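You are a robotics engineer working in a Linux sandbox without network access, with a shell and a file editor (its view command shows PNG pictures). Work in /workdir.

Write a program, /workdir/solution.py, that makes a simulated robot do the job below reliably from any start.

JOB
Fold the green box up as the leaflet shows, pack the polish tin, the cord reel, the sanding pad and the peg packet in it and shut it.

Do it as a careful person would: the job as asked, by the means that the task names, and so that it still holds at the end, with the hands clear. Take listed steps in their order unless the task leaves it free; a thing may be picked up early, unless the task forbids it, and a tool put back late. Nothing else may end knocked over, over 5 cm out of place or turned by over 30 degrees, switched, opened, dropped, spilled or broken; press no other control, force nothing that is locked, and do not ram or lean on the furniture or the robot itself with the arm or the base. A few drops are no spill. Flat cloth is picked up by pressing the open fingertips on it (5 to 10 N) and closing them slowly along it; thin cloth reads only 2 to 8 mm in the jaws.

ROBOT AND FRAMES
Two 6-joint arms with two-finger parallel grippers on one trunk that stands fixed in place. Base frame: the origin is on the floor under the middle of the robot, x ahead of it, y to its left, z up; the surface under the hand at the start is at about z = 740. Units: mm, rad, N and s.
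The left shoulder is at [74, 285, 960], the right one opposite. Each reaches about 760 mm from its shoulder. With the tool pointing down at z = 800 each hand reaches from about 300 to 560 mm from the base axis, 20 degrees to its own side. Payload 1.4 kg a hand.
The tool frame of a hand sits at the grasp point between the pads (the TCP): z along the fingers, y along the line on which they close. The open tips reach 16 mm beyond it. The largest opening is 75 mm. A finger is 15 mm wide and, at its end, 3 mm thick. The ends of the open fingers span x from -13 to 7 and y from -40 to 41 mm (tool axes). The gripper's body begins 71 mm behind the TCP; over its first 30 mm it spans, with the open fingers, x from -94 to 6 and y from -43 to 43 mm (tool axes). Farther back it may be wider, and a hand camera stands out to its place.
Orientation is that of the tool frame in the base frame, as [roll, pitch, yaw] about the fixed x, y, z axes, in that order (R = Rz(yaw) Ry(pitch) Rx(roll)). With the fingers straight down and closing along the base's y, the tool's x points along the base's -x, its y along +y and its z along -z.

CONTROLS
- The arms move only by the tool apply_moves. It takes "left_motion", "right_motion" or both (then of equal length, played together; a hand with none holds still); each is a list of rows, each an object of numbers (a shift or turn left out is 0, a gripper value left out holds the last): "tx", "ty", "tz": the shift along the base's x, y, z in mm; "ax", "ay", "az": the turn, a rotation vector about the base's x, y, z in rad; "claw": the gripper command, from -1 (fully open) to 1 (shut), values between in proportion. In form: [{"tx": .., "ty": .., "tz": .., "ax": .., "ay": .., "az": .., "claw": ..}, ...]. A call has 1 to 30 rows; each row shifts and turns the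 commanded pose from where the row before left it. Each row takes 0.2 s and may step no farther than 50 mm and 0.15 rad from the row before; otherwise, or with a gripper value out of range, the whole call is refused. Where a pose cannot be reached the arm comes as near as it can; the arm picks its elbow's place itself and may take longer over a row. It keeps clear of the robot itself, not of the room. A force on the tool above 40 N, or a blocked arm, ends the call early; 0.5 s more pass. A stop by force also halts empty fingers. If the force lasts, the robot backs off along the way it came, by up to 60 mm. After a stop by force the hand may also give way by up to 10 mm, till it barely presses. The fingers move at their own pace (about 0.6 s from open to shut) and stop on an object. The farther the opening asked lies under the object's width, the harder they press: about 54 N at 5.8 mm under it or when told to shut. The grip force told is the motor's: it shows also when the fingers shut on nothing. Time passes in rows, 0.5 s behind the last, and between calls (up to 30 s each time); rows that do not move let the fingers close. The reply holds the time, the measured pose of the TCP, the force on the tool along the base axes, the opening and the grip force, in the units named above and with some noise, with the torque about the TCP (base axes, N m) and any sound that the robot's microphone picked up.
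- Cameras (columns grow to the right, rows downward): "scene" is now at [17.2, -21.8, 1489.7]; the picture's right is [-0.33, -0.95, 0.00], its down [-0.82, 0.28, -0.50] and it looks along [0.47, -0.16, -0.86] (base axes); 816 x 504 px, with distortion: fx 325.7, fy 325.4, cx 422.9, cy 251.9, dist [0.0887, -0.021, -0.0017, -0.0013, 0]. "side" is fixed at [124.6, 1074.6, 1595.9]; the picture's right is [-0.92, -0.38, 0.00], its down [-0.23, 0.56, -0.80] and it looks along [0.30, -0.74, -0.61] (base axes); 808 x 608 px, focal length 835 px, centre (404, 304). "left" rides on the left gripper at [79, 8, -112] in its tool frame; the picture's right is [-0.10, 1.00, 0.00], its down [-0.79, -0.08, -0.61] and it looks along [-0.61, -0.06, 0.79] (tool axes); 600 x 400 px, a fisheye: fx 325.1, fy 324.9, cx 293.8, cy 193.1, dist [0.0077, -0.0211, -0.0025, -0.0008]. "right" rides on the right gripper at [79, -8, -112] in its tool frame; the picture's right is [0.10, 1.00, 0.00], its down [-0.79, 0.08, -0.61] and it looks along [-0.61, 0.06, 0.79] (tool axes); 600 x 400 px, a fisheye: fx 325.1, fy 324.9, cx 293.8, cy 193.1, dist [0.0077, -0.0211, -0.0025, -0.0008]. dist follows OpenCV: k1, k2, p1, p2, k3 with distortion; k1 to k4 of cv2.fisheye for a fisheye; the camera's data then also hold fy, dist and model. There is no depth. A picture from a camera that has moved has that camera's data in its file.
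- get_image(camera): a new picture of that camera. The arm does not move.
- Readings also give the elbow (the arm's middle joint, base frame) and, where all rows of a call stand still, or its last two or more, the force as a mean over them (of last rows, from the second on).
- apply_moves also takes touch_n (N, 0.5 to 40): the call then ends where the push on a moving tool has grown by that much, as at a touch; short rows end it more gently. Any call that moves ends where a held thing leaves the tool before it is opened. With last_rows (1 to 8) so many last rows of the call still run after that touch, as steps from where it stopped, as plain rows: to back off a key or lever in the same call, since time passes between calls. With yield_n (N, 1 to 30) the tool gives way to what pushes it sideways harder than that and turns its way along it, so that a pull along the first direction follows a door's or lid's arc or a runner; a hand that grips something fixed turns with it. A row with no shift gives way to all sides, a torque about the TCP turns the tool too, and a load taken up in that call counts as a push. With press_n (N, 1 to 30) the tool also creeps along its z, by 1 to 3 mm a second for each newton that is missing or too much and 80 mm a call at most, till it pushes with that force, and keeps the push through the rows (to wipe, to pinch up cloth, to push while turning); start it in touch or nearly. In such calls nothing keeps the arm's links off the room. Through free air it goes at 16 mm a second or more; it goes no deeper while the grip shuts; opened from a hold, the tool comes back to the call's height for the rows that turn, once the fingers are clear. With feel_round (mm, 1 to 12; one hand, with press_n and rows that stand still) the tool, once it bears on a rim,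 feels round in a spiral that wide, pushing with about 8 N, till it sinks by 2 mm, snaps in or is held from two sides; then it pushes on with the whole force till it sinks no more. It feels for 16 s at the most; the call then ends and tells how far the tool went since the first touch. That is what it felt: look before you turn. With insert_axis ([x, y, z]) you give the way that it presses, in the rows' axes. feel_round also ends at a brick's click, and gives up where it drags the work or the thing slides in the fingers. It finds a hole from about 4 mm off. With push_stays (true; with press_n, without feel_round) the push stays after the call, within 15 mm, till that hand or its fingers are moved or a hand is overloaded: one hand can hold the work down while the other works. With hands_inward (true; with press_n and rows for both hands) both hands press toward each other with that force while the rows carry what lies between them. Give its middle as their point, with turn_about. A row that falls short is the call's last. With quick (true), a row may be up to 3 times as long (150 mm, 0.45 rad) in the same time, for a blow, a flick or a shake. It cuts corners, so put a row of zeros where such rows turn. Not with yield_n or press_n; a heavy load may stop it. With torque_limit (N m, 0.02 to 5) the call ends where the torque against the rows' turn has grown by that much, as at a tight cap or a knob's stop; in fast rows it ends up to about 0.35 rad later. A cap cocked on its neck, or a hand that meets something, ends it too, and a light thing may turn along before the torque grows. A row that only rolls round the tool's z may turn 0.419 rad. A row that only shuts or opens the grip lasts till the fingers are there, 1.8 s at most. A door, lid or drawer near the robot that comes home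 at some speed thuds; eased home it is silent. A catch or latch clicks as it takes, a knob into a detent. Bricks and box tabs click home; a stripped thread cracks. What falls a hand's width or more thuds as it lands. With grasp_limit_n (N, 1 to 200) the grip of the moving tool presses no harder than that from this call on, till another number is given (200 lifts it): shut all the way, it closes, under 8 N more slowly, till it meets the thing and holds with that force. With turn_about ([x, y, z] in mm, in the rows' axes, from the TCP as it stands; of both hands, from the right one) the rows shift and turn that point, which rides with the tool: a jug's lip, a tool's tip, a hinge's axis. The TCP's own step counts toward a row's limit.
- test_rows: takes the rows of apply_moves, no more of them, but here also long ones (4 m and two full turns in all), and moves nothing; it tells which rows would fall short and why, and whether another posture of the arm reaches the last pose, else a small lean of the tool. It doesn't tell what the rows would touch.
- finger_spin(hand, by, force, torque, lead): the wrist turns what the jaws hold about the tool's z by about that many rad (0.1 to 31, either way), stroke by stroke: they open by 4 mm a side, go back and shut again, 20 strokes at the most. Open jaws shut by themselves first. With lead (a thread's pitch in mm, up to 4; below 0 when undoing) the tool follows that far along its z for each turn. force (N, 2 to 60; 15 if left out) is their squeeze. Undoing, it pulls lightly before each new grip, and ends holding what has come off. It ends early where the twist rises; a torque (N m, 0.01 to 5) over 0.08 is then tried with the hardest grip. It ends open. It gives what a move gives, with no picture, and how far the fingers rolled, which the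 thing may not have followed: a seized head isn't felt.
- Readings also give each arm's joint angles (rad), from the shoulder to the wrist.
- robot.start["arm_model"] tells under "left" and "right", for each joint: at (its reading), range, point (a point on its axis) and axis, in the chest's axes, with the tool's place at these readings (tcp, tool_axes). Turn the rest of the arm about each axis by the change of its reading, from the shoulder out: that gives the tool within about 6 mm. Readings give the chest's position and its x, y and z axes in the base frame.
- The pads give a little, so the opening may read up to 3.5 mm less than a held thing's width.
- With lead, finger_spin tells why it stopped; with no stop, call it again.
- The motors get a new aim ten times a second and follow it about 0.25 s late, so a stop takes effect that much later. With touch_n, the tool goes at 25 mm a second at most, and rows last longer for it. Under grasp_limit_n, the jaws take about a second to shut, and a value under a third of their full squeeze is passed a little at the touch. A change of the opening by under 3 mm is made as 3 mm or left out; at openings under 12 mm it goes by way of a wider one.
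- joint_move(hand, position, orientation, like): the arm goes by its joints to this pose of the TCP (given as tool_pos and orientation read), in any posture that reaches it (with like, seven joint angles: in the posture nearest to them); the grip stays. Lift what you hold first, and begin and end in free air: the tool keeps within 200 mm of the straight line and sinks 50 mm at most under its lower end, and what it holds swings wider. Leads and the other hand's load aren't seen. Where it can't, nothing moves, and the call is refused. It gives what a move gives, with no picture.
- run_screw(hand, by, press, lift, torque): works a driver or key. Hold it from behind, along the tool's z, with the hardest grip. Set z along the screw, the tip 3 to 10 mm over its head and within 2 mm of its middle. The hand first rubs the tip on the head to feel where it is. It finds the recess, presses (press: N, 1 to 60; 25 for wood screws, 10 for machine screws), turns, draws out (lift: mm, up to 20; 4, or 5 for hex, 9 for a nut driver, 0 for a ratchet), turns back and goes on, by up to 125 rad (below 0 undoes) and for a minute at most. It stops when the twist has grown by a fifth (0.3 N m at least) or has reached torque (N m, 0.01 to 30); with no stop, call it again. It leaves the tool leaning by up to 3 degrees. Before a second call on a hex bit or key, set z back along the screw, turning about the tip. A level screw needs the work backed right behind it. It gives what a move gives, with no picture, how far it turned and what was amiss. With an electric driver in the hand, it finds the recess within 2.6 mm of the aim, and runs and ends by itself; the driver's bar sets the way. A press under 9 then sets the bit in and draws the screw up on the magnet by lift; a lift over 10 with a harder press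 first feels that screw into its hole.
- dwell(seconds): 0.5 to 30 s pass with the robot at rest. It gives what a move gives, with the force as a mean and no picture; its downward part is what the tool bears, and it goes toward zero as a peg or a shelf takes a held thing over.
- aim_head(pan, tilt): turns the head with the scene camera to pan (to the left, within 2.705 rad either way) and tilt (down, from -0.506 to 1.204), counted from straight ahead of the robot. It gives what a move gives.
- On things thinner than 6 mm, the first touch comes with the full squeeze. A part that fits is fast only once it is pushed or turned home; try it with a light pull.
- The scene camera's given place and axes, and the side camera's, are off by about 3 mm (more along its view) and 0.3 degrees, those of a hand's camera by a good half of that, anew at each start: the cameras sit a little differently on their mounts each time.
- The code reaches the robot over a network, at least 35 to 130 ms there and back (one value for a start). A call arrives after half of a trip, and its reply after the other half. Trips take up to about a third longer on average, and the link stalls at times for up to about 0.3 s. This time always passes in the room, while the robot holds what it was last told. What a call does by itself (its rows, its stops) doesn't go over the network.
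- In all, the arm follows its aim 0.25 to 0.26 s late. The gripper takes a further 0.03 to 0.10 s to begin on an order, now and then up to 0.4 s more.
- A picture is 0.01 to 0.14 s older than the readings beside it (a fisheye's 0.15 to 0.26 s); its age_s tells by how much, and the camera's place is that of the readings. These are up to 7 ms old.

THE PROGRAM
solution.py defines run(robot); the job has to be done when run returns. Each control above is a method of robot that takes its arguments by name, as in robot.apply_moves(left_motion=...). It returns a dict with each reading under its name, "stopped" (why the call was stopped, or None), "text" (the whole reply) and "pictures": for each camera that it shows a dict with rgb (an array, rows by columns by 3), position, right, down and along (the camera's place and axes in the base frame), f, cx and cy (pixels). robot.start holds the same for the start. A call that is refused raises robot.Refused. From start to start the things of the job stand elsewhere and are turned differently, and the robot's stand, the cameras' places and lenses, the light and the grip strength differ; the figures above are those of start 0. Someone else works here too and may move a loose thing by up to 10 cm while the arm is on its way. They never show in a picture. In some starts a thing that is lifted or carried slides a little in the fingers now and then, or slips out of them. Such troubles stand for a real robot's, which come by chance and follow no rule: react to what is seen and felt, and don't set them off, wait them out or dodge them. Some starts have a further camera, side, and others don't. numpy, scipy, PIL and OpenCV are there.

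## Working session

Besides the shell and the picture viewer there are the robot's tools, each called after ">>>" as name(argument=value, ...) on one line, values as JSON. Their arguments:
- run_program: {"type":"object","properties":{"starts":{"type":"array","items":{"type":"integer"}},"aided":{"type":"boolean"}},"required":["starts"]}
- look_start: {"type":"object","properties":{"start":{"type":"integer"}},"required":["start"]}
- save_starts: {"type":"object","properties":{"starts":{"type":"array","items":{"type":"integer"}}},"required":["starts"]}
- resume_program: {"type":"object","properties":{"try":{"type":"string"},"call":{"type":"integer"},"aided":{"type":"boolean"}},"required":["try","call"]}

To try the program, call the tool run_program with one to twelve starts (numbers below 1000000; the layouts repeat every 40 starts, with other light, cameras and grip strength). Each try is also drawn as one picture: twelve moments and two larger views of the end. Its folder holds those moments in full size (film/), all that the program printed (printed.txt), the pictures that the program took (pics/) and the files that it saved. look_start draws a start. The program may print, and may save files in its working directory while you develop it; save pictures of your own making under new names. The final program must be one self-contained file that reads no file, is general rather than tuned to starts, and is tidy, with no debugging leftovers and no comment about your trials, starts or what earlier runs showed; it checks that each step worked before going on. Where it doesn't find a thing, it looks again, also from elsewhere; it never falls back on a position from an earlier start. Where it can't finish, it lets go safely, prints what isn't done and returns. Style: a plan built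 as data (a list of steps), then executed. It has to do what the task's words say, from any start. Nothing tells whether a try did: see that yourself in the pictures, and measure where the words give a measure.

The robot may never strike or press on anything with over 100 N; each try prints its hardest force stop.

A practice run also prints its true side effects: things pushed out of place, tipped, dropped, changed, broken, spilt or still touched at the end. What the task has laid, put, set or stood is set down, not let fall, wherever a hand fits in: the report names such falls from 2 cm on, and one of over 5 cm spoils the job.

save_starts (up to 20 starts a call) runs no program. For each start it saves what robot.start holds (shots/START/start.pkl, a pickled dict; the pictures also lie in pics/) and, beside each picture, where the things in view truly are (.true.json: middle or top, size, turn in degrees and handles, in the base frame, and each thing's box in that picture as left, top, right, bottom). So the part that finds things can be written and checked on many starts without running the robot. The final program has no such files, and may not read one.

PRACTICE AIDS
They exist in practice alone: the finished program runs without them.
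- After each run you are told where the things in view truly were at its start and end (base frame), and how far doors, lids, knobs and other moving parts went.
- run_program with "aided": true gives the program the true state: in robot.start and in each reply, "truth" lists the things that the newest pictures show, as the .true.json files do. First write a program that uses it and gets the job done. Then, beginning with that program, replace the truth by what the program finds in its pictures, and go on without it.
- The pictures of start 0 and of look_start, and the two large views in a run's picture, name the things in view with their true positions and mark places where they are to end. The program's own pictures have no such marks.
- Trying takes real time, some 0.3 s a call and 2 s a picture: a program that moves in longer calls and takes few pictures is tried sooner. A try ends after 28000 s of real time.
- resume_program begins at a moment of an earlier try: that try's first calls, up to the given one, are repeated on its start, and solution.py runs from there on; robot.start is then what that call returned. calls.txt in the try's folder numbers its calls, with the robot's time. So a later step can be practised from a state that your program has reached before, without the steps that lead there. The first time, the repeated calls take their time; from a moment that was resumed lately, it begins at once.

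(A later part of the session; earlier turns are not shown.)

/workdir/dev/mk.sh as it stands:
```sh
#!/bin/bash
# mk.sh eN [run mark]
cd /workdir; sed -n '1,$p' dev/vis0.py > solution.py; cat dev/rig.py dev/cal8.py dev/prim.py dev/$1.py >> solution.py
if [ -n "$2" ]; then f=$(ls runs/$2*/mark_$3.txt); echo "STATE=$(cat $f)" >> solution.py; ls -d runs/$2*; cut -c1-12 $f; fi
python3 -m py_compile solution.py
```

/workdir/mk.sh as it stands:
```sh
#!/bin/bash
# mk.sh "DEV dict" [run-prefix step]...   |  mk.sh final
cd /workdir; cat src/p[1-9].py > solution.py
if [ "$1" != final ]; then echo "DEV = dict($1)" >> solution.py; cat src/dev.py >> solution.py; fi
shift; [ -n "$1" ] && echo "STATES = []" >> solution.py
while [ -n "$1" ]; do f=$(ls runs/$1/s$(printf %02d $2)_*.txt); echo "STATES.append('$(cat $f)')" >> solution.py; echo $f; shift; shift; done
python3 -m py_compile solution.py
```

```bash
cd /workdir; cat src/p4.py
```

```text
# ---------------------------------------------------------------- getting ready

def survey(rig):
    """Find the blank, the bench's edge and what else stands there."""
    rig.park(*HANDS)
    for pan, tilt in ((0, 1.0), (0.4, 0.9), (-0.4, 0.9)):
        rig.call('aim_head', pan=pan, tilt=tilt)
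        view = rig.look('scene')
        fits = [rig.follow([view], search_box(view, rig.box, np.arange(start, start + 180, 6))[1]) for start in (-90, 90)]
        box, share = max(fits, key=lambda fit: fit[1])
        if share > 0.6:
            rig.box, rig.colours['scene'] = box.but({'yaw': wrap(box['yaw'])}), list(bench_colours(view, box))
            rig.go(RIGHT, Key(BENCH, (310, -130, 190), lean(0, 10), 75), step=45)
            rig.bench = Bench([view, rig.look('scene')], rig.colour('scene'), box)
            return
    raise Trouble('the blank is not found')


def viewpoints(rig, hand, count):
    """Postures, as unlike each other as can be, in which a hand's camera has a good view of the blank."""
    arm, chance, found = rig.arms[hand], np.random.default_rng(len(rig.sightings)), []
    for u, v, far, toward, tilt, spin in chance.uniform((-60, -120, 170, -180, 0, -110), (60, 260, 340, 180, 40, 110), (2500, 6)):
        R = lean(toward, tilt, spin)
        along = R @ arm.mount[:3, 2]
        key = Key(np.eye(4), at(rig.box.frame, (u, v, 0)) - far * along + R @ (TIP - arm.mount[:3, 3]), R, 75)
        wrist = at(key.pose, (-44, 0, -166))
        if along[2] < -0.6 and 70 < key.p[2] - TABLE < 150 and min(key.p[0], wrist[0]) > 250 and \
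                wrist[1] * np.sign(SHOULDER[hand][1]) > -130 and rig.fits(hand, key, 12):
            found.append((arm.joints(key.pose), key))
    chosen = found[:1]
    while len(chosen) < min(count, len(found)):
        chosen.append(max(found, key=lambda view: min(norm(view[0] - q) for q, _ in chosen)))
    return [key for _, key in sorted(chosen, key=lambda view: view[0][5])]


def calibrate(rig, count):
    """Learn the errors of the arms and the head by looking at the flat blank, whose shape is known."""
    rig.park(*HANDS)
    rig.track()
    known, views = len(rig.sightings), [('scene', rig.look('scene'))]
    rig.placements.append(rig.box)
    rig.sight(*views[0])
    for hand in HANDS:
        for key in viewpoints(rig, hand, count):
            if rig.allowed(hand, key):
                rig.go(hand, key, key.but(rows=2), step=40)
                views.append((hand, rig.look(hand)))
                rough = sum(sighting[0] == hand for sighting in rig.sightings) < 4
                if rig.sight(*views[-1], rough) and rough:
                    rig.adjust()
        rig.park(hand)
    for _ in range(2):
        rig.box = rig.placements[-1] = rig.adjust()
        del rig.sightings[known:]
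        for view in views:
            rig.sight(*view)
    box = rig.adjust()
    rig.track()
    if norm(apart(rig.box.frame, box.frame)) > 6:
        del rig.sightings[known:]
        raise Trouble('the blank has moved')
    if min(sum(sighting[0] == hand for sighting in rig.sightings) for hand in HANDS) < count * 0.6:
        raise Trouble('too few views of the blank')


# ---------------------------------------------------------------- moving the box

WORK_Y = 10
INWARD = {LEFT: -90, RIGHT: 90}
HEEL = (5, 0, 16)


def work_x(rig, overhang=0):
    """Where the box is best worked on; further in if the fingers need the bench so far before its middle."""
    edge = rig.bench.edge(WORK_Y)
    return max(np.clip(edge + 155, 368, 385), edge + 95, edge + overhang)


def route(rig, x):
    """Places by which the box can be slid to its work place, clear of what stands there and safely on the bench."""
    box, middle = rig.box, vec(0, 60, 0)
    X, Y = np.meshgrid(np.arange(200, 661, 15.), np.arange(-100, 501, 15.), indexing='ij')
    grid = np.stack([X, Y, 0 * X], -1)
    rim = box.but({'x': 0, 'y': 0, 'yaw': 0}).place(RIM_PANEL, RIM_POINT)[::8] - middle
    ends = at(box.frame, middle), at(flat(x, WORK_Y), middle)
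    options = []
    for turn in (-wrap(box['yaw']), -wrap(box['yaw']) + 360 * np.sign(wrap(box['yaw']))):
        count = int(max(abs(turn) / 10, norm((ends[1] - ends[0])[:2]) / 25)) + 1
        cost, totals = norm((grid - ends[0])[..., :2], axis=-1) ** 2, []
        for t in np.linspace(0, 1, count + 1)[1:]:
            points = grid[:, :, None] + rim @ rz(box['yaw'] + t * turn).T
            faults = (25 - rig.bench.clearance(points).min(-1), rig.bench.edge(Y) + 85 - X, 130 - points[..., 0].min(-1))
            totals.append(cost)
            cost = minimum_filter(cost, 5) + sum(np.maximum(fault, 0) ** 2 for fault in faults) + 30 + \
                norm((grid - ends[0] - t * (ends[1] - ends[0]))[..., :2], axis=-1) ** 2 / 100
        spots = [ends[1]]
        for total in totals[:0:-1]:
            near = np.abs(grid - spots[-1])[..., :2].max(-1) < 38
            spots.append(grid[near][total[near].argmin()])
        yaws = box['yaw'] + turn * np.linspace(0, 1, count + 1)[1:]
        frames = [BENCH @ flat(*spot[:2], yaw) @ flat(*-middle[:2]) for spot, yaw in zip(spots[::-1], yaws)]
        options.append((cost[norm((grid - ends[1])[..., :2], axis=-1) < 12].min(), [box.frame] + frames))
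    return min(options, key=lambda option: option[0])[1]


def facing(hand, tilt):
    """The turn of a hand that reaches in from its own side."""
    return lean(INWARD[hand], tilt, INWARD[hand])


class Grip:
    """A way for a hand to stand astride a standing side, near its crease."""

    def __init__(self, hand, su, v, spin=None, tilt=30):
        spin = INWARD[hand] if spin is None else spin
        self.hand, self.su, self.v, self.R = hand, su, v, lean(spin, tilt, spin)

    def key(self, frame, opening=3, angle=90, push=0, **more):
        point = (self.su * (86.5 + 8 * cos(angle)), self.v, HALF + 8 * sin(angle))
        return Key(frame, point, ry(self.su * (90 - angle)) @ self.R, opening, (0, 0, -push), HEEL, grip=opening <= 3, **more)

    def take(self, rig):
        frame = rig.box.frame
        rig.hover(self.hand, self.key(frame, 58), 100)
        rig.go(self.hand, self.key(frame, 58), self.key(frame, 16, rows=4), self.key(frame, rows=5), grasp_limit_n=200)
        if not 1 < rig.opening(self.hand) < 5:
            raise Trouble('the side is not in the fingers')


def standing(rig):
    return [su for su in SIDE if rig.box[SIDE[su]] > 35]


def choose_grip(rig, frames):
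    """The grip that can follow the route farthest, and the part of the route that it can follow."""
    def ease(grip, frame):
        key = grip.key(frame)
        if key.p[0] < 255 or not rig.fits(grip.hand, key) or not rig.fits(grip.hand, key.over(100)):
            return 0
        return min(room(rig.arms[grip.hand].joints(key.pose)), 30)

    choices = []
    for way in product(HANDS, standing(rig), (-35, 35), (-90, 90), (30, 8)):
        grip = Grip(*way)
        eases = list(takewhile(bool, (ease(grip, frame) for frame in frames)))
        if len(eases) > 1:
            choices.append((len(eases) + min(eases) / 40 + 0.1 * (grip.hand == LEFT), grip, frames[:len(eases)]))
    for _, grip, part in sorted(choices, key=lambda choice: -choice[0]):
        rig.park(*[hand for hand in HANDS if hand != grip.hand])
        if rig.allowed(grip.hand, grip.key(part[0]).over(100), *map(grip.key, part[::3] + part[-1:]), grip.key(part[-1]).over(100)):
            return grip, part
    raise Trouble('the box is out of reach')


def tow(rig, frames):
    """Take the box by a standing side and bring it along its route, as far as one hand can follow."""
    grip, frames = choose_grip(rig, frames)
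    grip.take(rig)
    bias = rig.servo(grip.hand, [grip.key(frame, rows=2) for frame in frames], mask=LEVEL, step=14)
    end, opened = frames[-1], grip.key(frames[-1], 50, rows=5)
    rig.go(grip.hand, opened.but(bias), opened.over(100))
    rig.expect({'x': end[0, 3], 'y': end[1, 3], 'yaw': np.degrees(np.arctan2(end[1, 0], end[0, 0]))})


def place_box(rig, overhang=0):
    """Bring the box to where both hands can work on it."""
    x = work_x(rig, overhang)
    for _ in range(6):
        if -5 < rig.box['x'] - x < 14 and abs(rig.box['y'] - WORK_Y) < 20 and abs(wrap(rig.box['yaw'])) < 7:
            return
        tow(rig, route(rig, x + 2))
        rig.park(*HANDS)
        rig.track()
    raise Trouble('the box will not go to its place')


def slide(rig, hand, start, shift, force):
    """Press the fingertips on something and draw it along."""
    down = vec(0, 0, -force)
    push = down + 0.45 * force * shift / norm(shift)
    rig.hover(hand, start, 95)
    rig.go(hand, start.but(vec(0, 0, 12)), start.but(push=down, rows=4), start.but(push=push, rows=2),
           start.but(shift, push=push), start.but(shift, push=down, rows=3), step=12)
    rig.lift(hand)


def nudge_blank(rig):
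    """Slide the flat blank toward where the left hand can raise a side."""
    shift = vec(work_x(rig, 175) - rig.box['x'], 0.3 * (170 - rig.box['y']), 0) * 1.3
    for tilt, (u, v) in product((10, 30), ((0, 60), (-60, 60), (60, 60))):
        start = Key(rig.box.frame, (u, v, 3), rz(-rig.box['yaw']) @ lean(0, tilt), 0)
        if rig.fits(LEFT, start) and rig.fits(LEFT, start.but(shift)):
            slide(rig, LEFT, start, shift, 8)
            rig.expect({'x': rig.box['x'] + 0.7 * shift[0], 'y': rig.box['y'] + 0.7 * shift[1]})
            rig.park(LEFT)
            return rig.track()
    raise Trouble('the blank is out of reach')


# ---------------------------------------------------------------- moving the things

GRASP = (0, 0, 13)


def in_box(rig, place):
    return np.abs(at(inv(rig.box.frame), (*place[:2], TABLE))[:2]).max() < 72 and rig.box['front wall'] > 80


def find_things(rig):
    """Bring the places of the things up to date; missing ones are looked for by the hand's camera too."""
    rig.park(*HANDS)
    view = rig.look('scene')
    places = {name: rig.spot(name, 'scene', view, (140, 840), (-600, 500)) for name in THINGS}
    for x, y in [(rig.box['x'] - 30, rig.box['y'] - 30), *product((300, 480), (-420, -220))]:
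        missing = [name for name, place in places.items() if place is None]
        key = Key(BENCH, (x, y, 140), lean(0, 10 if x < 400 else 25), 75)
        if missing and rig.fits(RIGHT, key):
            rig.go(RIGHT, key, key.but(rows=2), step=40)
            view = rig.look(RIGHT)
            places.update({name: rig.spot(name, RIGHT, view, (x - 120, x + 360), (y - 220, y + 220)) for name in missing})
    rig.things = {name: place for name, place in places.items() if place is not None}


def outline_gap(points, name, place):
    """How near some points come to a thing."""
    hull = footprint(name, *place)[:, :2].astype(np.float32)
    return -max(cv2.pointPolygonTest(hull, (float(x), float(y)), True) for x, y, *_ in points)


def fingers_free(rig, name, key):
    """Whether the open fingers come down clear of the other things and of the box."""
    points = at(key.pose, [(x, side * (key.opening / 2 + y), 8) for x in (-22, -5, 10) for side in (-1, 1) for y in (0, 8)])
    above = points + (0, 0, 300)
    return np.isinf(rig.box.hit(above.mean(0), points)).all() and \
        all(outline_gap(points, other, place) > 5 for other, place in rig.things.items() if other != name)


def find_grasp(rig, name, goals, tilts):
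    """Keys to take a thing where it stands and to set it down at the first goal (a frame) that can be served.

    An oblong thing may be taken somewhat askew: it turns straight as the fingers shut.
    """
    x, y, yaw = rig.things[name]
    for askew, tilt, opening in product((0, 15, -15, 30, -30), tilts, (75, THINGS[name][1] + 16)):
        if opening < 75 and askew or is_round(name) and askew not in (0, 15):
            continue
        for spin in sorted(askew + (np.arange(-120, 121, 30) if is_round(name) else wrap(yaw, 180) + vec(-180, 0, 180)), key=abs):
            take = Key(BENCH, (x, y, 7), lean(spin, tilt, spin), opening, tip=GRASP)
            if rig.fits(RIGHT, take) and rig.fits(RIGHT, take.over(75)) and fingers_free(rig, name, take):
                leaves = (Key(goal, (0, 0, 7), lean(0, tilt), tip=GRASP) for goal in goals)
                leave = next((key for key in leaves if rig.fits(RIGHT, key) and rig.fits(RIGHT, key.over(85))), None)
                if leave and rig.allowed(RIGHT, take.over(75), take.but(vec(-8, 0, 0)), take.over(75), leave.over(85), leave):
                    return take, leave
    return None


def close_in(rig, name, goals, tilts):
    """Bring the open hand over a thing and check its place with the hand's camera; gives the grasp, if there is one."""
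    for _ in range(5):
        grasp = find_grasp(rig, name, goals, tilts)
        if not grasp:
            return None
        (take, leave), (x, y, yaw) = grasp, rig.things[name]
        rig.hover(RIGHT, take, 75)
        rig.wait(0.5)
        place = rig.spot(name, RIGHT, rig.look(RIGHT), (x - 130, x + 130), (y - 130, y + 130))
        if place is None:
            break
        shift, turn = vec(*place[:2] - (x, y), 0), 0 if is_round(name) else wrap(place[2] - yaw, 180)
        rig.things[name] = vec(*place[:2], yaw + turn)
        if norm(shift) < 15 and abs(turn) < 18:
            return take.but(shift, R=rz(turn) @ take.R), leave
    raise Trouble(f'the {name} is not where it was')


def carry(rig, name, grasp, height):
    """Take the thing that lies under the hand and set it down."""
    (take, leave), width = grasp, THINGS[name][1]
    rig.servo(RIGHT, [take.over(35), take.but(rows=3)], mask=LEVEL, limit=6)
    rig.go(RIGHT, rig.last[RIGHT].but(grip=True, rows=6), grasp_limit_n=20)
    if not width - 8 < rig.opening(RIGHT) < width + 4:
        raise Trouble(f'the {name} is not in the fingers')
    leave = leave.but(grip=True)
    rig.go(RIGHT, take.over(height, grip=True), leave.over(height), retries=0)
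    rig.sync(RIGHT)
    rig.go(RIGHT, leave.but(vec(0, 0, 10)), leave.but(push=vec(0, 0, -1.5), rows=3), retries=0)
    rig.go(RIGHT, leave.but(grip=False, opening=rig.opening(RIGHT) + 11, rows=4), leave.over(110, grip=False))


def draw_nearer(rig, name):
    """Slide a thing that cannot be grasped where it stands, with the fingertips hooked over its far edge."""
    x, y, yaw = rig.things[name]
    away = vec(x, y) - SHOULDER[RIGHT][:2]
    toward, length = np.degrees(np.arctan2(away[1], away[0])), np.clip(norm(away) - 510, 60, 150)
    for turn, tilt, share in product((0, 25, -25, 50, -50, 90, -90), (40, 50, 60, 66), (1, 0.6)):
        way = vec(cos(toward + turn), sin(toward + turn), 0)
        rim = max(d for d in range(45) if outline_gap([vec(x, y, 0) + d * way], name, (x, y, yaw)) < 0)
        start = Key(BENCH, vec(x, y, 12) + (rim + 16) * way, lean(toward, tilt, toward - 90), 0)
        shift = -share * (length + 16) * way
        track = vec(x, y, 0) + np.linspace(0, 1, 6)[1:, None] * shift
        free = all(outline_gap(track, other, place) > 40 for other, place in rig.things.items() if other != name)
        keys = [start.over(95), start, start.but(shift), start.but(shift).over(110)]
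        if free and box_gap(track, [rig.box.frame]) > 35 and all(rig.fits(RIGHT, key, 4) for key in keys) and rig.allowed(RIGHT, *keys):
            return slide(rig, RIGHT, start, shift, 3)
    raise Trouble(f'the {name} is out of reach')


def box_gap(points, frames):
    """How near some points come to the flat blank at any of these places."""
    rim = np.concatenate([at(frame, RIM_POINT[::4]) for frame in frames])
    return norm(np.asarray(points)[:, None, :2] - rim[:, :2], axis=-1).min()


def in_the_way(rig, points, frames):
    """Whether some points lie where the box is to pass, or where the hands work round it."""
    x, y = np.asarray(points).T[:2]
    return box_gap(points, frames) < 30 or \
        ((x > work_x(rig) - 175) & (x < work_x(rig, 157) + 175) & (y > WORK_Y - 255)).any()


def set_aside(rig, name, frames):
    """Move a thing to a free spot out of the way, where it can be taken well."""
    x, y, _ = rig.things[name]
    spots = [(sx, sy) for sx in range(340, 620, 15) for sy in range(-470, -100, 15)
             if sx > rig.bench.edge(sy) + 55 and rig.bench.clearance((sx, sy)) > 75
             and all(outline_gap([(sx, sy)], other, place) > 58 for other, place in rig.things.items() if other != name)
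             and not in_the_way(rig, footprint(name, sx, sy, 0), frames)]
    spots.sort(key=lambda spot: np.hypot(spot[0] - x, 0.5 * (spot[1] - y)) + abs(spot[0] - 440))
    grasp = close_in(rig, name, [BENCH @ flat(*spot) for spot in spots], (10, 22, 0, -15, 33, 42))
    if grasp:
        carry(rig, name, grasp, 45)
    else:
        draw_nearer(rig, name)


def clear_way(rig):
    """Set the things aside that lie where the box is to be worked on."""
    frames = route(rig, work_x(rig) + 2)
    for _ in range(10):
        find_things(rig)
        names = [name for name, place in rig.things.items() if in_the_way(rig, footprint(name, *place), frames)]
        if not names:
            return
        set_aside(rig, min(names, key=lambda name: norm(rig.things[name][:2] - SHOULDER[RIGHT][:2])), frames)
    raise Trouble('the things are still in the way')
```

```bash
cd /workdir; cat src/p5.py
```

```text
# ---------------------------------------------------------------- ways of folding

class Crease:
    """Keys in the plane square to a crease: x runs from the crease over the panel that stays, and z up."""

    def __init__(self, box, u, v, yaw, spin, pitch=0):
        self.frame, self.spin, self.pitch = box.frame @ flat(u, v, yaw), wrap(spin - yaw), pitch
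        self.plane = self.frame[:3, :3] @ np.diag([1., 0, 1]) @ self.frame[:3, :3].T

    def key(self, point, tilt, opening, finger=1, push=(0, 0), pitch=0, **more):
        """A key for the fingertip that is the farther along x (finger 1) or the other (-1); tilt points the hand along x."""
        R = lean(0, tilt, self.spin) @ ry(-self.pitch - pitch)
        more.setdefault('tip', (-3, finger * np.sign(R[0, 1]) * opening / 2, 16))
        return Key(self.frame, (point[0], 0, point[1]), R, opening, (push[0], 0, push[1]), **more)

    def peg(self, outer, inner, **more):
        """A key that puts the two fingertips at two points."""
        dx, dz = np.subtract(inner, outer)
        return self.key(outer, np.degrees(np.arctan2(dz, dx)), np.hypot(dx, dz), -1, **more)

    def suit(self, rig, hand, inset):
        """Lean the hand along the crease as little as lets it raise a flap there; gives the keys that ask most of the arm."""
        for self.pitch in (0, 8, 16, 22, 28):
            keys = [self.key((x, z), -roll, opening, push=(0, -press), pitch=pitch) for x, z, roll, opening, press, pitch in
                    ((inset, 100, 0, 75, 0, 0), (inset, 3, 28, 75, 20, 0), (inset, 3, 0, 60, 20, -12), (0, 4, 35, 3, 8, 0))]
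            if all(room(rig.aim(hand, key)) > 16 for key in keys):
                break
        return keys

    def centre_on(self, rig, hand):
        """Shift the plane's origin to the card that the hand has pinched."""
        x, y, _ = at(inv(self.frame) @ rig.tool(hand), TIP)
        self.frame = self.frame @ flat(x, y)


def stand_by(rig, *hands):
    """Take hands to the ends of the box, from where their cameras see it."""
    for hand in hands:
        rig.lift(hand)
        spin = 0.85 * INWARD[hand]
        key = Key(BENCH, (rig.box['x'] - 40, rig.box['y'] + (390 if hand == LEFT else -250), 130), lean(spin, 10, spin), 75)
        if norm(key.p - rig.last[hand].p) > 15:
            rig.go(hand, key, key.but(rows=2), step=40)


def inspect(rig, *scans):
    stand_by(rig, *HANDS)
    rig.track(*HANDS, scans=scans)


def hold_down(rig, hand, v):
    """Pin the box to the bench with the fingertips."""
    key = Key(rig.box.frame, (0, v, 3), facing(hand, 35), 20, tip=HEEL)
    rig.hover(hand, key, 85)
    rig.go(hand, key.over(10), key.but(rows=2), key.but(push=vec(0, 0, -15), rows=3))


def hold_side(rig, hand, su, angle, v):
    """Pinch a standing side, hold it at an angle and press it on the bench; gives the keys that let it go."""
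    grip, frame = Grip(hand, su, v), rig.box.frame
    grip.take(rig)
    rig.go(hand, grip.key(frame, push=15, rows=3), grip.key(frame, 3, angle, 15, rows=4))
    return [grip.key(frame, push=15, rows=2), grip.key(frame, rows=3), grip.key(frame, 40, rows=4), grip.key(frame, 40).back(120)]


def pinch_up(rig, hand, crease, length, inset):
    """Raise a flat flap: one fingertip pins the card inside the crease, the other works the flap up from its edge."""
    def key(roll, opening, press=18, x=inset, **more):
        return crease.key((x, 3), -roll, opening, push=(0, -press), **more)

    def squeeze(roll, span, **more):
        return key(roll, span, **more).but(opening=span - 7)

    def prise():
        rig.go(hand, squeeze(-2.5, length + inset - 2, rows=3), grasp_limit_n=16)
        span = rig.opening(hand)
        rig.go(hand, *[squeeze(roll, span - 0.15 * roll) for roll in (3, 9, 15, 21, 28)], key(28, span - 5, rows=1).but(opening=None))
        rig.go(hand, key(28, wide, 12, rows=3), key(-2.5, wide, 12), key(-2.5, wide))

    def crept():
        return rig.miss(hand, rig.last[hand]) @ crease.frame[:3, 0] > inset + 1

    def rock_shut():
        rig.go(hand, key(-2.5, wide - 14, rows=3, grip=True), grasp_limit_n=18)
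        spans = [rig.opening(hand)]
        while spans[-1] > 5 and (len(spans) < 4 or spans[-1] < spans[-4] - 1.2) and not (spans[-1] > 35 and crept()):
            span, pitch = spans[-1], 12 * (-1) ** len(spans)
            rig.go(hand, key(-2.5, max(3, span - 8), x=inset * min(1, span / 50), pitch=pitch, rows=4, grip=True))
            spans.append(rig.opening(hand))

    wide = min(75, length + inset + 8)
    crease.suit(rig, hand, inset)
    rig.hover(hand, key(-2.5, wide), 75)
    rig.go(hand, key(-2.5, wide).over(8), key(-2.5, wide, 0, rows=2), key(-2.5, wide, rows=3))
    prise()
    for _ in range(5):
        prise()
        rock_shut()
        if rig.opening(hand) < 15:
            break
        if crept():
            rig.go(hand, key(-2.5, wide, rows=3), key(-2.5, wide, 0, rows=3), key(-2.5, wide).over(6))
        rig.go(hand, key(-2.5, wide, rows=4))
    if not 1.2 < rig.opening(hand) < 15:
        raise Trouble('the flap has not come up')
    crease.centre_on(rig, hand)


def break_crease(rig, hand, crease, roll):
    """Bend a pinched flap beyond upright, so that it keeps standing."""
    rig.go(hand, crease.key((0, 3), 0, 14, push=(0, -8), rows=4), crease.key((0, 3), 0, 2.8, push=(0, -8), rows=4, grip=True), grasp_limit_n=200)
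    rig.go(hand, crease.key((0, 4), -roll, 2.8, push=(0, -8), rows=6, grip=True))
    rig.wait(3)
    rig.go(hand, crease.key((0, 4), 0, 2.8, push=(0, -5), rows=4, grip=True))


def raise_flap(rig, name, place, length, inset):
    """Make a flap stand up on its own; place gives its crease, as for Crease."""
    def is_up():
        crease = Crease(rig.box, *place)
        rig.go(LEFT, crease.suit(rig, LEFT, inset)[0].but(rows=3), step=40)
        rig.track(LEFT, scans=[(name, 0, 100)])
        return rig.box[name] > 35

    rig.park(RIGHT)
    if not is_up():
        crease = Crease(rig.box, *place)
        pinch_up(rig, LEFT, crease, length, inset)
        break_crease(rig, LEFT, crease, 30)
        rig.go(LEFT, crease.key((0, 3), 0, 40, push=(0, -3), rows=4), crease.key((0, 75), 0, 40))
        rig.expect({name: 65})
        if not is_up():
            raise Trouble(f'the {name} is not up')


def sweep(rig, hand, crease, tilt, radius, rest, angles, presses=(), brace=0):
    """Push a standing flap far over with the shut fingers, since it springs back by over a third."""
    def key(angle, force=0, off=4.5, **more):
        normal = vec(sin(angle), cos(angle))
        point = vec(-radius * cos(angle), HALF + radius * sin(angle)) - off * normal
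        return crease.key((point[0], max(point[1], 7)), brace * ramp(angle, 70, 130), 0, push=force * normal, pitch=tilt, **more)

    def spring(angle):
        return max(0, 220 * np.radians(angle - max(60, 0.58 * angle)) / radius)

    reached, bias = min(40, rest - 24), 0
    rig.hover(hand, key(reached, off=10), 95)
    rig.go(hand, key(reached, off=10))
    for angle in angles:
        keys = [key(a, spring(a)) for a in np.linspace(reached, angle, 5)[1:]]
        bias, reached = rig.servo(hand, keys, bias, passes=1, mask=crease.plane, gain=1, step=8), angle
    for angle, force in presses:
        pressing = key(angle, force, rows=4).but(bias * (1, 1, 0))
        with suppress(Stopped):
            rig.go(hand, pressing, pressing, step=8, retries=0)
    rig.wait(3)
    rig.go(hand, *[key(a, 0.4 * spring(a)) for a in np.linspace(reached + 5 * len(presses) - 5, 58, 6)], key(58).over(95), step=12)


def swing_ear(rig, hand, name, su, sv, top):
    """Push an ear of a held side in, far enough that it springs back to square."""
    def key(angle, off=7, force=0):
        T = rig.box.but({SIDE[su]: 86, name: angle}).panels()[name]
        point = at(inv(rig.box.frame) @ T, (su * 103.5, sv * 123.3, -off))
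        return Key(rig.box.frame, point, facing(hand, 35), 0).but(push=T[:3, 2] * (force, force, 0))

    reached, bias = max(-80, min(rig.box[name] - 36, 60)), 0
    rig.hover(hand, key(reached), 100)
    rig.go(hand, key(reached))
    for angle in (a for a in (40, 100, top - 20, top) if a > reached):
        keys = [key(a, force=1.5) for a in np.linspace(reached, angle, 6)[1:]]
        bias, reached = rig.servo(hand, keys, bias, passes=1 + (angle == top), step=10), angle
    rig.wait(4)
    rig.go(hand, key(120), key(95, 9), key(75, 12), key(75, 12).over(100), step=15)


# ---------------------------------------------------------------- the leaflet's steps

def side_crease(su, v, spin):
    return su * 86.5, v, 90 + 90 * su, spin


def side_to_raise(rig):
    """The flat side that the left hand can best raise where the blank lies now, and its crease."""
    choices = []
    for su, v, spin in product([su for su in SIDE if su not in standing(rig)], (40, 0, -40), (-90, 90)):
        crease, (x, y, _) = Crease(rig.box, *side_crease(su, v, spin)), at(rig.box.frame, (su * 148, v, 0))
        keys = crease.suit(rig, LEFT, 20)
        ease = min(room(rig.aim(LEFT, key)) for key in keys)
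        if ease > 3 and x > rig.bench.edge(y) and all(rig.fits(LEFT, key, 0) for key in keys):
            choices.append((min(ease, 16) - 0.3 * crease.pitch - 4 * su - 0.02 * v * np.sign(spin), su, side_crease(su, v, spin), keys))
    return next(((su, place) for _, su, place, keys in sorted(choices, key=lambda choice: -choice[0]) if rig.allowed(LEFT, *keys)), None)


def raise_sides(rig, count):
    """Raise so many of the sides: the first where the blank lies, so that the box can be towed by it."""
    for _ in range(5):
        if len(standing(rig)) >= count:
            return
        if standing(rig):
            place_box(rig, 0 if NEAR in standing(rig) else 157)
        rig.park(RIGHT)
        su, place = side_to_raise(rig) or (None, None)
        if place:
            raise_flap(rig, SIDE[su], place, 48, 20)
        elif not standing(rig):
            nudge_blank(rig)
    raise Trouble('a side is out of reach')


def set_side(rig, su):
    name, ears = SIDE[su], (FRONT_EAR[su], BACK_EAR[su])
    for harder in (0, 3):
        place_box(rig)
        hold_down(rig, LEFT, 58)
        rig.track(RIGHT)
        sweep(rig, RIGHT, Crease(rig.box, *side_crease(su, -28, INWARD[RIGHT])), 30, 36, rig.box[name], (100, 118, 132), ((142, 10), (150, 16), (155, 22 + harder)), 18 * (su == FAR))
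        rig.expect({name: 94, **dict.fromkeys(ears, -42)})
        inspect(rig, (name, 60, 105), *[(ear, -60, 10) for ear in ears])
        if rig.box[name] > 86:
            return
    raise Trouble(f'the {name} does not stay upright')


def fold_ear(rig, su, sv):
    name, top, least = (BACK_EAR[su], 165, 88) if sv > 0 else (FRONT_EAR[su], 154, 76)
    hand, holder = (LEFT, RIGHT) if sv > 0 else (RIGHT, LEFT)
    for further in (0, 6):
        place_box(rig)
        release = hold_side(rig, holder, su, 85, -55 if sv > 0 else 35)
        rig.track(hand)
        swing_ear(rig, hand, name, su, sv, top + further)
        stand_by(rig, hand)
        rig.go(holder, *release)
        rig.expect({SIDE[su]: 90, name: least + 8})
        inspect(rig, (name, -60, 115))
        if rig.box[name] > least:
            return
    raise Trouble(f'the {name} does not stay in')


def raise_front(rig):
    """Crease the inner wall, and draw the front wall up by it."""
    def key(angle, roll, force=0):
        x, z = 48.1 * vec(-cos(angle), sin(angle)) + 6.8 * vec(-cos(angle + 10), sin(angle + 10))
        return front.key((x + HALF, z + 3.4), -roll, 2.8, push=(force * sin(angle), force * cos(angle)), rows=3, grip=True)

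    if rig.box['front wall'] < 18:
        inner = Crease(rig.box, 0, -141.4, 90, 0)
        pinch_up(rig, RIGHT, inner, 47, 21)
        break_crease(rig, RIGHT, inner, 35)
        rig.expect({'inner wall': 84, 'wall top': 6})
        rig.track(LEFT)
        release = hold_side(rig, LEFT, NEAR, 90, 35)
        rig.track()
        front = Crease(rig.box, 0, -86.5, 90, 0)
        rig.go(RIGHT, key(20, 0, 3), key(40, 5, 3), key(60, 12, 3), key(75, 18, 3))
        rig.wait(2)
        rig.go(RIGHT, key(60, 12), key(40, 8), front.key((-26, 39), -8, 30, rows=3), front.key((-16, 105), -8, 30))
        stand_by(rig, RIGHT)
        rig.go(LEFT, *release)
        rig.expect({'front wall': 36, 'inner wall': 56})
        inspect(rig, ('front wall', 0, 70), ('inner wall', 0, 90))
    if rig.box['front wall'] < 18 or rig.box['inner wall'] < 30:
        raise Trouble('the front wall is not up')


def roll_front(rig):
    """Stand the front wall against the ears and roll the inner wall over them, with the fingers as a peg."""
    release = hold_side(rig, LEFT, NEAR, 90, 35)
    rig.track(RIGHT)
    front = Crease(rig.box, 5, -86.5, 90, 0)
    across = np.eye(3) - np.outer(front.frame[:3, 0], front.frame[:3, 0])
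    rig.hover(RIGHT, front.key((-95, 20), 55, 46, -1), 100)
    rig.go(RIGHT, front.key((-85, 20), 55, 46, -1), front.key((-45, 24), 55, 46, -1))
    bias = rig.servo(RIGHT, [front.key((-1, 30), 55, 46, -1, (5, 0))], mask=across, step=8)
    for height, inner, push, pitch in ((30, (30, 56), (5, -3), 5), (28, (32, 42), (4, -4), 12),
                                       (24, (28, 30), (3, -4), 20), (22, (19, 22), (2, -4), 28)):
        bias = rig.servo(RIGHT, [front.peg((-1, height), inner, push=push, pitch=pitch)], bias, mask=across, limit=10, step=8)
    rig.go(RIGHT, front.key((-1, 20), 0, 9, -1, (0, -8), 28, rows=5, grip=True), grasp_limit_n=20)
    rig.go(LEFT, *release)
    rig.expect({'front wall': 91, 'wall top': 57, 'inner wall': 122, FRONT_EAR[NEAR]: 90, FRONT_EAR[FAR]: 90})
    if not 6 < rig.opening(RIGHT) < 24:
        raise Trouble('the inner wall has not rolled over')
    return front


def lock_front(rig):
    """With the fingertips on the floor as a stop for the inner wall, press on the wall's top till the tabs click."""
    def stop(v, z, push=(0, 0, 0), **more):
        return Key(rig.box.frame, (-25, v, z), lean(-90, 42), 9, push, **more)

    def press(x, tilt):
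        def key(z, force=0, rows=4):
            return front.key((x, z), tilt, 0, push=(0.1 * force, -force), rows=rows)

        bias = rig.servo(RIGHT, [key(62), key(54, 3)], passes=1, mask=LEVEL, gain=1)
        rig.go(RIGHT, key(62).but(bias), key(54, 6).but(bias))
        if rig.miss(RIGHT, key(54))[2] < 8:
            rig.go(RIGHT, *[key(z, force).but(bias) for z, force in ((53, 12), (52, 20), (51, 27), (51, 27))])
        rig.go(RIGHT, key(54, rows=5).but(bias), key(62))

    front, heard = roll_front(rig), len(rig.sounds)
    rig.track()
    rig.go(LEFT, stop(110, 120), stop(40, 90), stop(-52, 25), step=30)
    rig.sync(LEFT)
    rig.go(LEFT, stop(-63, 16), stop(-72, 16, (0, -3, 0), rows=4), stop(-72, 8, (0, -3, -4), rows=3), stop(-72, 8, (0, -3, -15), rows=3))
    front.centre_on(rig, RIGHT)
    rig.go(RIGHT, *[front.key((0, z), 0, 28, pitch=28, tip=TIP, rows=rows) for z, rows in ((20, 4), (70, 1))], front.key((3, 70), 0, 0, rows=5))
    rig.sync(RIGHT)
    for x, opening in ((3, 14), (5, 18), (1.5, 22), (4, 26)):
        if len(rig.sounds) < heard + 2:
            rig.go(LEFT, rig.last[LEFT].but(opening=opening))
            press(x, -2)
    rig.go(RIGHT, front.key((-15, 90), 6, 0))
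    rig.go(LEFT, stop(-66, 12, rows=4), stop(-40, 40), stop(0, 100))
    if len(rig.sounds) < heard + 2:
        rig.expect({'front wall': 52, 'wall top': 35, 'inner wall': 71})
        raise Trouble('the tabs have not clicked')
    stand_by(rig, LEFT)
    rig.hover(RIGHT, front.key((3, 70), -12, 0), 70)
    for x in (2.5, 4.5):
        press(x, -12)
    rig.expect({'front wall': 90, 'wall top': 90, 'inner wall': 90})
    inspect(rig, ('front wall', 30, 95))
    if rig.box['front wall'] < 80:
        raise Trouble('the front wall does not stay upright')


def wing_crease(su, v):
    return su * 82, v, 90 + 90 * su, INWARD[LEFT]


def raise_lid_flap(rig, name, place, overhang=0):
    if rig.box[name] < 35:
        place_box(rig, overhang)
    raise_flap(rig, name, place, 40, 24)


def set_wing(rig, su):
    name = WING[su]
    for top in (164, 171):
        place_box(rig)
        hold_down(rig, RIGHT, 152)
        rig.track(LEFT)
        sweep(rig, LEFT, Crease(rig.box, *wing_crease(su, 250)), 25, 30, rig.box[name], (top - 60, top - 40, top - 20, top, top, top))
        rig.expect({name: 95})
        inspect(rig, (name, 60, 115))
        if rig.box[name] > 87:
            return
    raise Trouble(f'the {name} does not stay upright')


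# ---------------------------------------------------------------- packing and shutting

PLACES = {'polish tin': (39, -33), 'sanding pad': (36, 38), 'peg packet': (-39, -38), 'cord reel': (-46, 34)}


def pack(rig, name):
    for _ in range(4):
        rig.park(*HANDS)
        rig.track()
        find_things(rig)
        if name not in rig.things:
            raise Trouble(f'the {name} is not found')
        if in_box(rig, rig.things[name]):
            return
        grasp = close_in(rig, name, [rig.box.frame @ pose(np.eye(3), (*PLACES[name], 2 * HALF))], (20, 26, 15))
        if grasp:
            carry(rig, name, grasp, 74)
        else:
            set_aside(rig, name, [rig.box.frame])
    raise Trouble(f'the {name} cannot be taken')


def on_lid(wall, lid, length, off=0):
    """A point of the lid in the back crease's plane, for the slopes of the back wall and the lid."""
    return vec(-48 * cos(wall) - length * cos(lid) - off * sin(lid), HALF + 48 * sin(wall) + length * sin(lid) - off * cos(lid))


def raise_lid(rig):
    """Draw the lid and the back wall up by the tuck, so that a hand can get behind them."""
    def key(angle, tilt, opening=3, depth=8, dx=0, **more):
        point = on_lid(angle, angle, 163) + depth * vec(sin(tilt), cos(tilt)) + (dx, 0)
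        return back.key(point, -tilt, opening, tip=(3, 0, 16), **more)

    back = Crease(rig.box, 15, 86.5, -90, 0, 38)
    rig.hover(LEFT, key(0, 0, 44, dx=-8), 90)
    rig.go(LEFT, key(0, 0, 44, dx=-6), key(0, 0, 14, dx=-2, rows=3), key(0, 0, rows=5, grip=True), grasp_limit_n=200)
    if not 1 < rig.opening(LEFT) < 5:
        raise Trouble('the tuck is not in the fingers')
    rig.go(LEFT, *[key(angle, max(0, 0.88 * angle - 30), grip=True) for angle in (10, 20, 30, 40, 50, 60, 70, 78)], step=15)
    rig.wait(2)
    rig.go(LEFT, key(65, 30, grip=True), key(55, 22, grip=True), key(45, 15, grip=True), key(45, 15, 40, rows=4), key(45, 15, 40, 60), step=15)
    rig.expect({'back wall': 24})


def push_lid_over(rig):
    """From behind, push the back wall upright and the lid over the box, and hold them so."""
    def key(wall, lid, length, tilt, opening, force, **more):
        return back.key(on_lid(wall, lid, length, 3), tilt, opening, push=(force * sin(lid), force * cos(lid)), **more)

    back = Crease(rig.box, 0, 86.5, -90, 0)
    rig.go(LEFT, *[back.key(point, tilt, 0, pitch=25) for point, tilt in (((-230, 250), 20), ((-270, 120), 58), ((-250, 55), 58))], step=30)
    rig.sync(LEFT)
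    rig.go(LEFT, back.key((-170, 55), 58, 0))
    slopes = ((38, 40), (45, 50), (61, 65), (68, 75), (78, 85), (85, 95))
    rig.go(LEFT, *[key(wall, lid, 145, 58, 0, 0.5) for wall, lid in slopes], step=15)
    rig.go(LEFT, key(88, 95, 90, 55, 0, 1), key(90, 95, 55, 55, 0, 1.5), key(90, 95, 55, 55, 60, 1.5, rows=5), step=15)
    pegs = [back.peg((-4, 32), on_lid(90, lid, 55, 1.5), push=(2.5 * sin(lid), 2.5 * cos(lid)), rows=3) for lid in (140, 150, 158)]
    rig.go(LEFT, *[key(90, lid, 55, 55, 60, 2.5, rows=3) for lid in (110, 125)], *pegs, step=8)
    rig.expect({'back wall': 91, 'lid': 65})


def shut_lid(rig):
    def key(x, z, push=(0, 0), opening=30, rows=3):
        return back.key((x, z), -58, opening, push=push, rows=rows)

    def flush(z, force=0):
        return back.key((169.5, z), -3, 22, push=(0, -force), rows=4)

    back = Crease(rig.box, 0, 86.5, -90, 0)
    rig.hover(RIGHT, back.key((200, 25), -50, 0), 80)
    rig.go(RIGHT, back.key((190, 25), -50, 0), back.key((176, 25), -50, 0, rows=3))
    raise_lid(rig)
    push_lid_over(rig)
    rig.go(RIGHT, back.key((190, 25), -50, 0), key(225, 70, rows=1), key(215, 135, rows=1))
    rig.track(RIGHT, scans=[('lid', 40, 95), ('tuck', 40, 100)])
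    back = Crease(rig.box, 0, 86.5, -90, 0)
    rig.go(RIGHT, key(187, 123))
    rig.sync(RIGHT)
    rig.go(RIGHT, key(170, 102), key(164, 94, (-2, -1)), key(157, 84, (-5, -1)), key(159, 68, (-5, -1)), key(160.5, 56, (-5, -1)), step=8)
    rig.go(RIGHT, key(160, 56, (-3, -3), 23, 4), key(161, 56, (-2, -4), 16, 4), step=8)
    rig.go(RIGHT, key(175, 64, opening=16), key(190, 100, opening=16), flush(100))
    rig.servo(RIGHT, [flush(78)], mask=LEVEL)
    bias = rig.last[RIGHT].p - flush(78).p
    rig.go(RIGHT, *[flush(z, force).but(bias) for z, force in ((62, 2), (53, 6), (51, 12))], step=8)
    rig.wait(3)
    rig.go(RIGHT, flush(53).but(bias), flush(120))
    hold = rig.last[LEFT].but(push=np.zeros(3), rows=1)
    rig.go(LEFT, *[hold.but(back.frame[:3, :3] @ step) for step in ((-20, 0, 20), (-50, 0, 70))])
    rig.expect({'back wall': 88, 'lid': 92, 'tuck': 88})
    inspect(rig, ('lid', 40, 100))
    if rig.box['back wall'] + rig.box['lid'] < 174:
        raise Trouble('the lid is not shut')
```

```bash
cd /workdir; cat sm.sh lg.sh mv.sh; nproc; ./mk.sh "save=1,cheat=1,tries=1,peek=('shut',),split=0" 079_start8 24
```

```text
#!/bin/bash
# sm.sh run : one summary per start
for d in runs/$1_*; do echo "--- ${d#*_}"; grep -E "===|TROUBLE|FAILED|CRASH|TEXT|LOST|Error|END|CHEAT" $d/out.txt | grep -v "sound" | sed 's/ real=.*//; s/  */ /g' | cut -c1-130 | awk '/===/{sub("t=","",$NF); if ($3%5==0) printf "%s@%s ", $3, $NF; s=$3; next} {printf "\n  s%s %s ", s, $0}'; echo; done
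#!/bin/bash
# lg.sh [run] from to : contact moves only
d=$(ls -d runs/$1* | tail -1)
awk -F'[][]' -v a=${2:-0} -v b=${3:-99999} '$2>=a && $2<=b' $d/moves.txt | awk '{z=$7; gsub(/]/,"",z); if (z+0<'${4:-72}') print}' | sed 's/ push \[0 0 0\]//; s/ at / /; s/  |/|/; s/-0\.0/0/g; s/\.0\b//g'
#!/bin/bash
# mv.sh run from to : moves, compact
d=$(ls -d runs/$1* | tail -1)
awk -F'[][]' -v a=${2:-0} -v b=${3:-99999} '$2>=a && $2<=b' $d/moves.txt | sed 's/ push \[0 0 0\]//; s/ at / /; s/  |/|/; s/-0\.0/0/g; s/\.0\b//g; s/ ang \[[^]]*\]//'
2
runs/079_start8/s24_774.txt
```

>>> resume_program(try="079_start8", call=774, aided=true)

```text
start 8: the program ran to its end; ended at 1170 s after 53 calls; force stops 0; side effects: none; picture: runs/080_start8/film.png
truly, at the start (base frame, mm): green box middle [384.0, -27.0, 741.0], turned 3.0 degrees; polish tin middle [382.0, -286.0, 750.0], turned 178.0 degrees; green box inside top [384.0, -25.0, 743.0], turned 3.0 degrees; cord reel middle [547.0, -278.0, 751.0], turned 79.0 degrees; sanding pad middle [291.0, -368.0, 750.0], turned -25.0 degrees; peg packet middle [245.0, -227.0, 750.0], turned 78.0 degrees; green box left side middle [274.0, -32.0, 741.0], turned to 0.0 degrees (shut 90.0, open 0.0); green box left back ear middle [269.0, 78.0, 741.0], turned to 0.0 degrees (shut 90.0, open 0.0); green box left front ear middle [280.0, -145.0, 741.0], turned to -0.0 degrees (shut 90.0, open 0.0); green box back wall middle [379.0, 84.0, 741.0], turned to -0.0 degrees (shut 90.0, open 0.0); green box front wall middle [390.0, -138.0, 741.0], turned to -0.0 degrees (shut 90.0, open 0.0); green box wall top middle [391.0, -165.0, 741.0], turned to -0.0 degrees (shut 90.0, open 0.0); green box left lid wing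 middle [273.0, 187.0, 741.0], turned to 0.0 degrees (shut 90.0, open 0.0); green box inner wall middle [393.0, -192.0, 741.0], turned to 0.0 degrees (shut 90.0, open 0.0); green box right side middle [495.0, -21.0, 741.0], turned to 0.0 degrees (shut 90.0, open 0.0); green box lid middle [374.0, 189.0, 741.0], turned to 0.0 degrees (shut 90.0, open 0.0)
truly, at the end (base frame, mm): green box middle [373.0, 5.0, 741.0], turned 3.0 degrees; polish tin middle [412.0, -29.0, 753.0], turned -179.0 degrees; green box inside top [373.0, 6.0, 743.0], turned 3.0 degrees; sanding pad middle [404.0, 39.0, 753.0], turned 2.0 degrees; green box wall top middle [378.0, -79.0, 789.0], turned to 91.7 degrees (shut 90.0, open 0.0); green box lid flap middle [377.0, -70.0, 789.0], turned to 90.7 degrees (shut 90.0, open 0.0); green box front wall middle [378.0, -82.0, 766.0], turned to 89.4 degrees (shut 90.0, open 0.0); green box inner wall middle [378.0, -75.0, 766.0], turned to 87.5 degrees (shut 90.0, open 0.0); green box left lid wing middle [295.0, 3.0, 781.0], turned to 100.9 degrees (shut 90.0, open 0.0); green box lid middle [373.0, 13.0, 799.0], turned to 86.4 degrees (shut 90.0, open 0.0); green box left side middle [287.0, 0.0, 766.0], turned to 89.6 degrees (shut 90.0, open 0.0); green box right lid wing middle [452.0, 12.0, 781.0], turned to 99.7 degrees (shut 90.0, open 0.0); green box right side middle [459.0, 9.0, 766.0], turned to 90.6 degrees (shut 90.0, open 0.0); green box back wall middle [369.0, 92.0, 766.0], turned to 86.8 degrees (shut 90.0, open 0.0); green box left back ear middle [309.0, 85.0, 766.0], turned to 89.4 degrees (shut 90.0, open 0.0); green box right back ear middle [428.0, 91.0, 765.0], turned to 89.4 degrees (shut 90.0, open 0.0)
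truly, parts that move: green box left side turns from 90 (shut) to 0 (open) degrees: 0 at the start, 0 to 89.6 on the way, 89.6 at the end; green box left back ear turns from 90 (shut) to 0 (open) degrees: 0 at the start, 0 to 91.7 on the way, 89.4 at the end; green box left front ear turns from 90 (shut) to 0 (open) degrees: -0 at the start, -0 to -0 on the way, -0 at the end; green box back wall turns from 90 (shut) to 0 (open) degrees: -0 at the start, -0 to 90.5 on the way, 86.8 at the end; green box front wall turns from 90 (shut) to 0 (open) degrees: -0 at the start, -0 to 89.4 on the way, 89.4 at the end; green box wall top turns from 90 (shut) to 0 (open) degrees: -0 at the start, -0 to 91.8 on the way, 91.7 at the end; green box left lid wing turns from 90 (shut) to 0 (open) degrees: 0 at the start, 0 to 101 on the way, 100.9 at the end; green box inner wall turns from 90 (shut) to 0 (open) degrees: 0 at the start, 0 to 87.5 on the way, 87.5 at the end
```

```bash
cd /workdir; cat runs/080_start8/out.txt; ./mv.sh 080 795 830 | cut -c1-170
```

```text
[774] === 24 shut the lid t=1096 real=0
[801]   track r at 375,5,3 err 2.8,-1.5,-0.6 FW=89(-5) BW=90 lid=66 tuc=62 nfe=90(-4) nbe=92(-6) sh=0.75
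[827]   track lr at 373,5,3 err 4.5,-4.8,-0.5 WT=92(+4) BW=87 lid=86 tuc=91 nfe=90(-7) nbe=89 nw=101(-4) ffe=90(-6) fbe=89(-8) fw=100(+5) sh=0.71
[827]   TROUBLE the lid is not shut
[827] FAILED shut the lid the lid is not shut
[796] L 15 [0 90 32] miss [-2.4 1.9 1.6] push [0 -1 -2] F [1 2 1] lag 1 6 o 67.2| 375,5,3 lid=66
[798] R 9 [0 -129 135] miss [0.7 1.6 4.1] F [1 -2 -1] lag 0 4 o 30| 375,5,3
[802] R 3 [0 -101 123] miss [0.2 -0.1 0.1] F [3 0 -1] lag 0 0 o 30| 375,5,3
[804] R 16 [0 -74 56] miss [2.4 -7.2 -3.7] push [0 5 -1] F [-1 -1 2] lag 0 3 o 30| 374,11,3 lid=80 tuc=96 nbe=89
[806] R 8 [0 -75 56] miss [2.1 -4.4 1.8] push [0 2 -4] F [0 1 2] lag 1 11 o 17.7| 374,12,3 lid=86 tuc=91
[808] R 15 [0 -83 100] miss [-0.6 0.6 -0.7] F [4 3 -1] lag 0 1 o 20.4| 373,5,3
[810] R 4 [0 -83 78] miss [-1.3 0 -1.7] F [0 0 1] lag 0 2 o 20.4| 373,5,3
[812] R 12 [0 -83 51] miss [0.9 0.8 -12] push [0 0 -12] F [2 -2 19] lag 3 44 o 20.4| 373,5,3
[815] R 8 [0 -83 120] miss [1.6 0.4 4] F [0 0 -1] lag 0 4 o 20.4| 373,5,3
[817] L 5 [-1 143 102] miss [-1.3 -0.5 4.8] F [0 0 -1] lag 0 5 o 67.2| 373,5,3
[819] L 4 [-1 143 110] miss [-0.5 -0.7 4.1] F [-3 0 -1] lag 0 4 o 67.2| 373,5,3
[821] L 15 [-23 391 130] miss [-1.8 2 1.8] F [-1 -1 0] lag 0 3 o 73.2| 373,5,3
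[823] R 13 [-51 -248 130] miss [-1.7 0.3 -0.1] F [1 0 0] lag 0 2 o 75| 373,5,3
```

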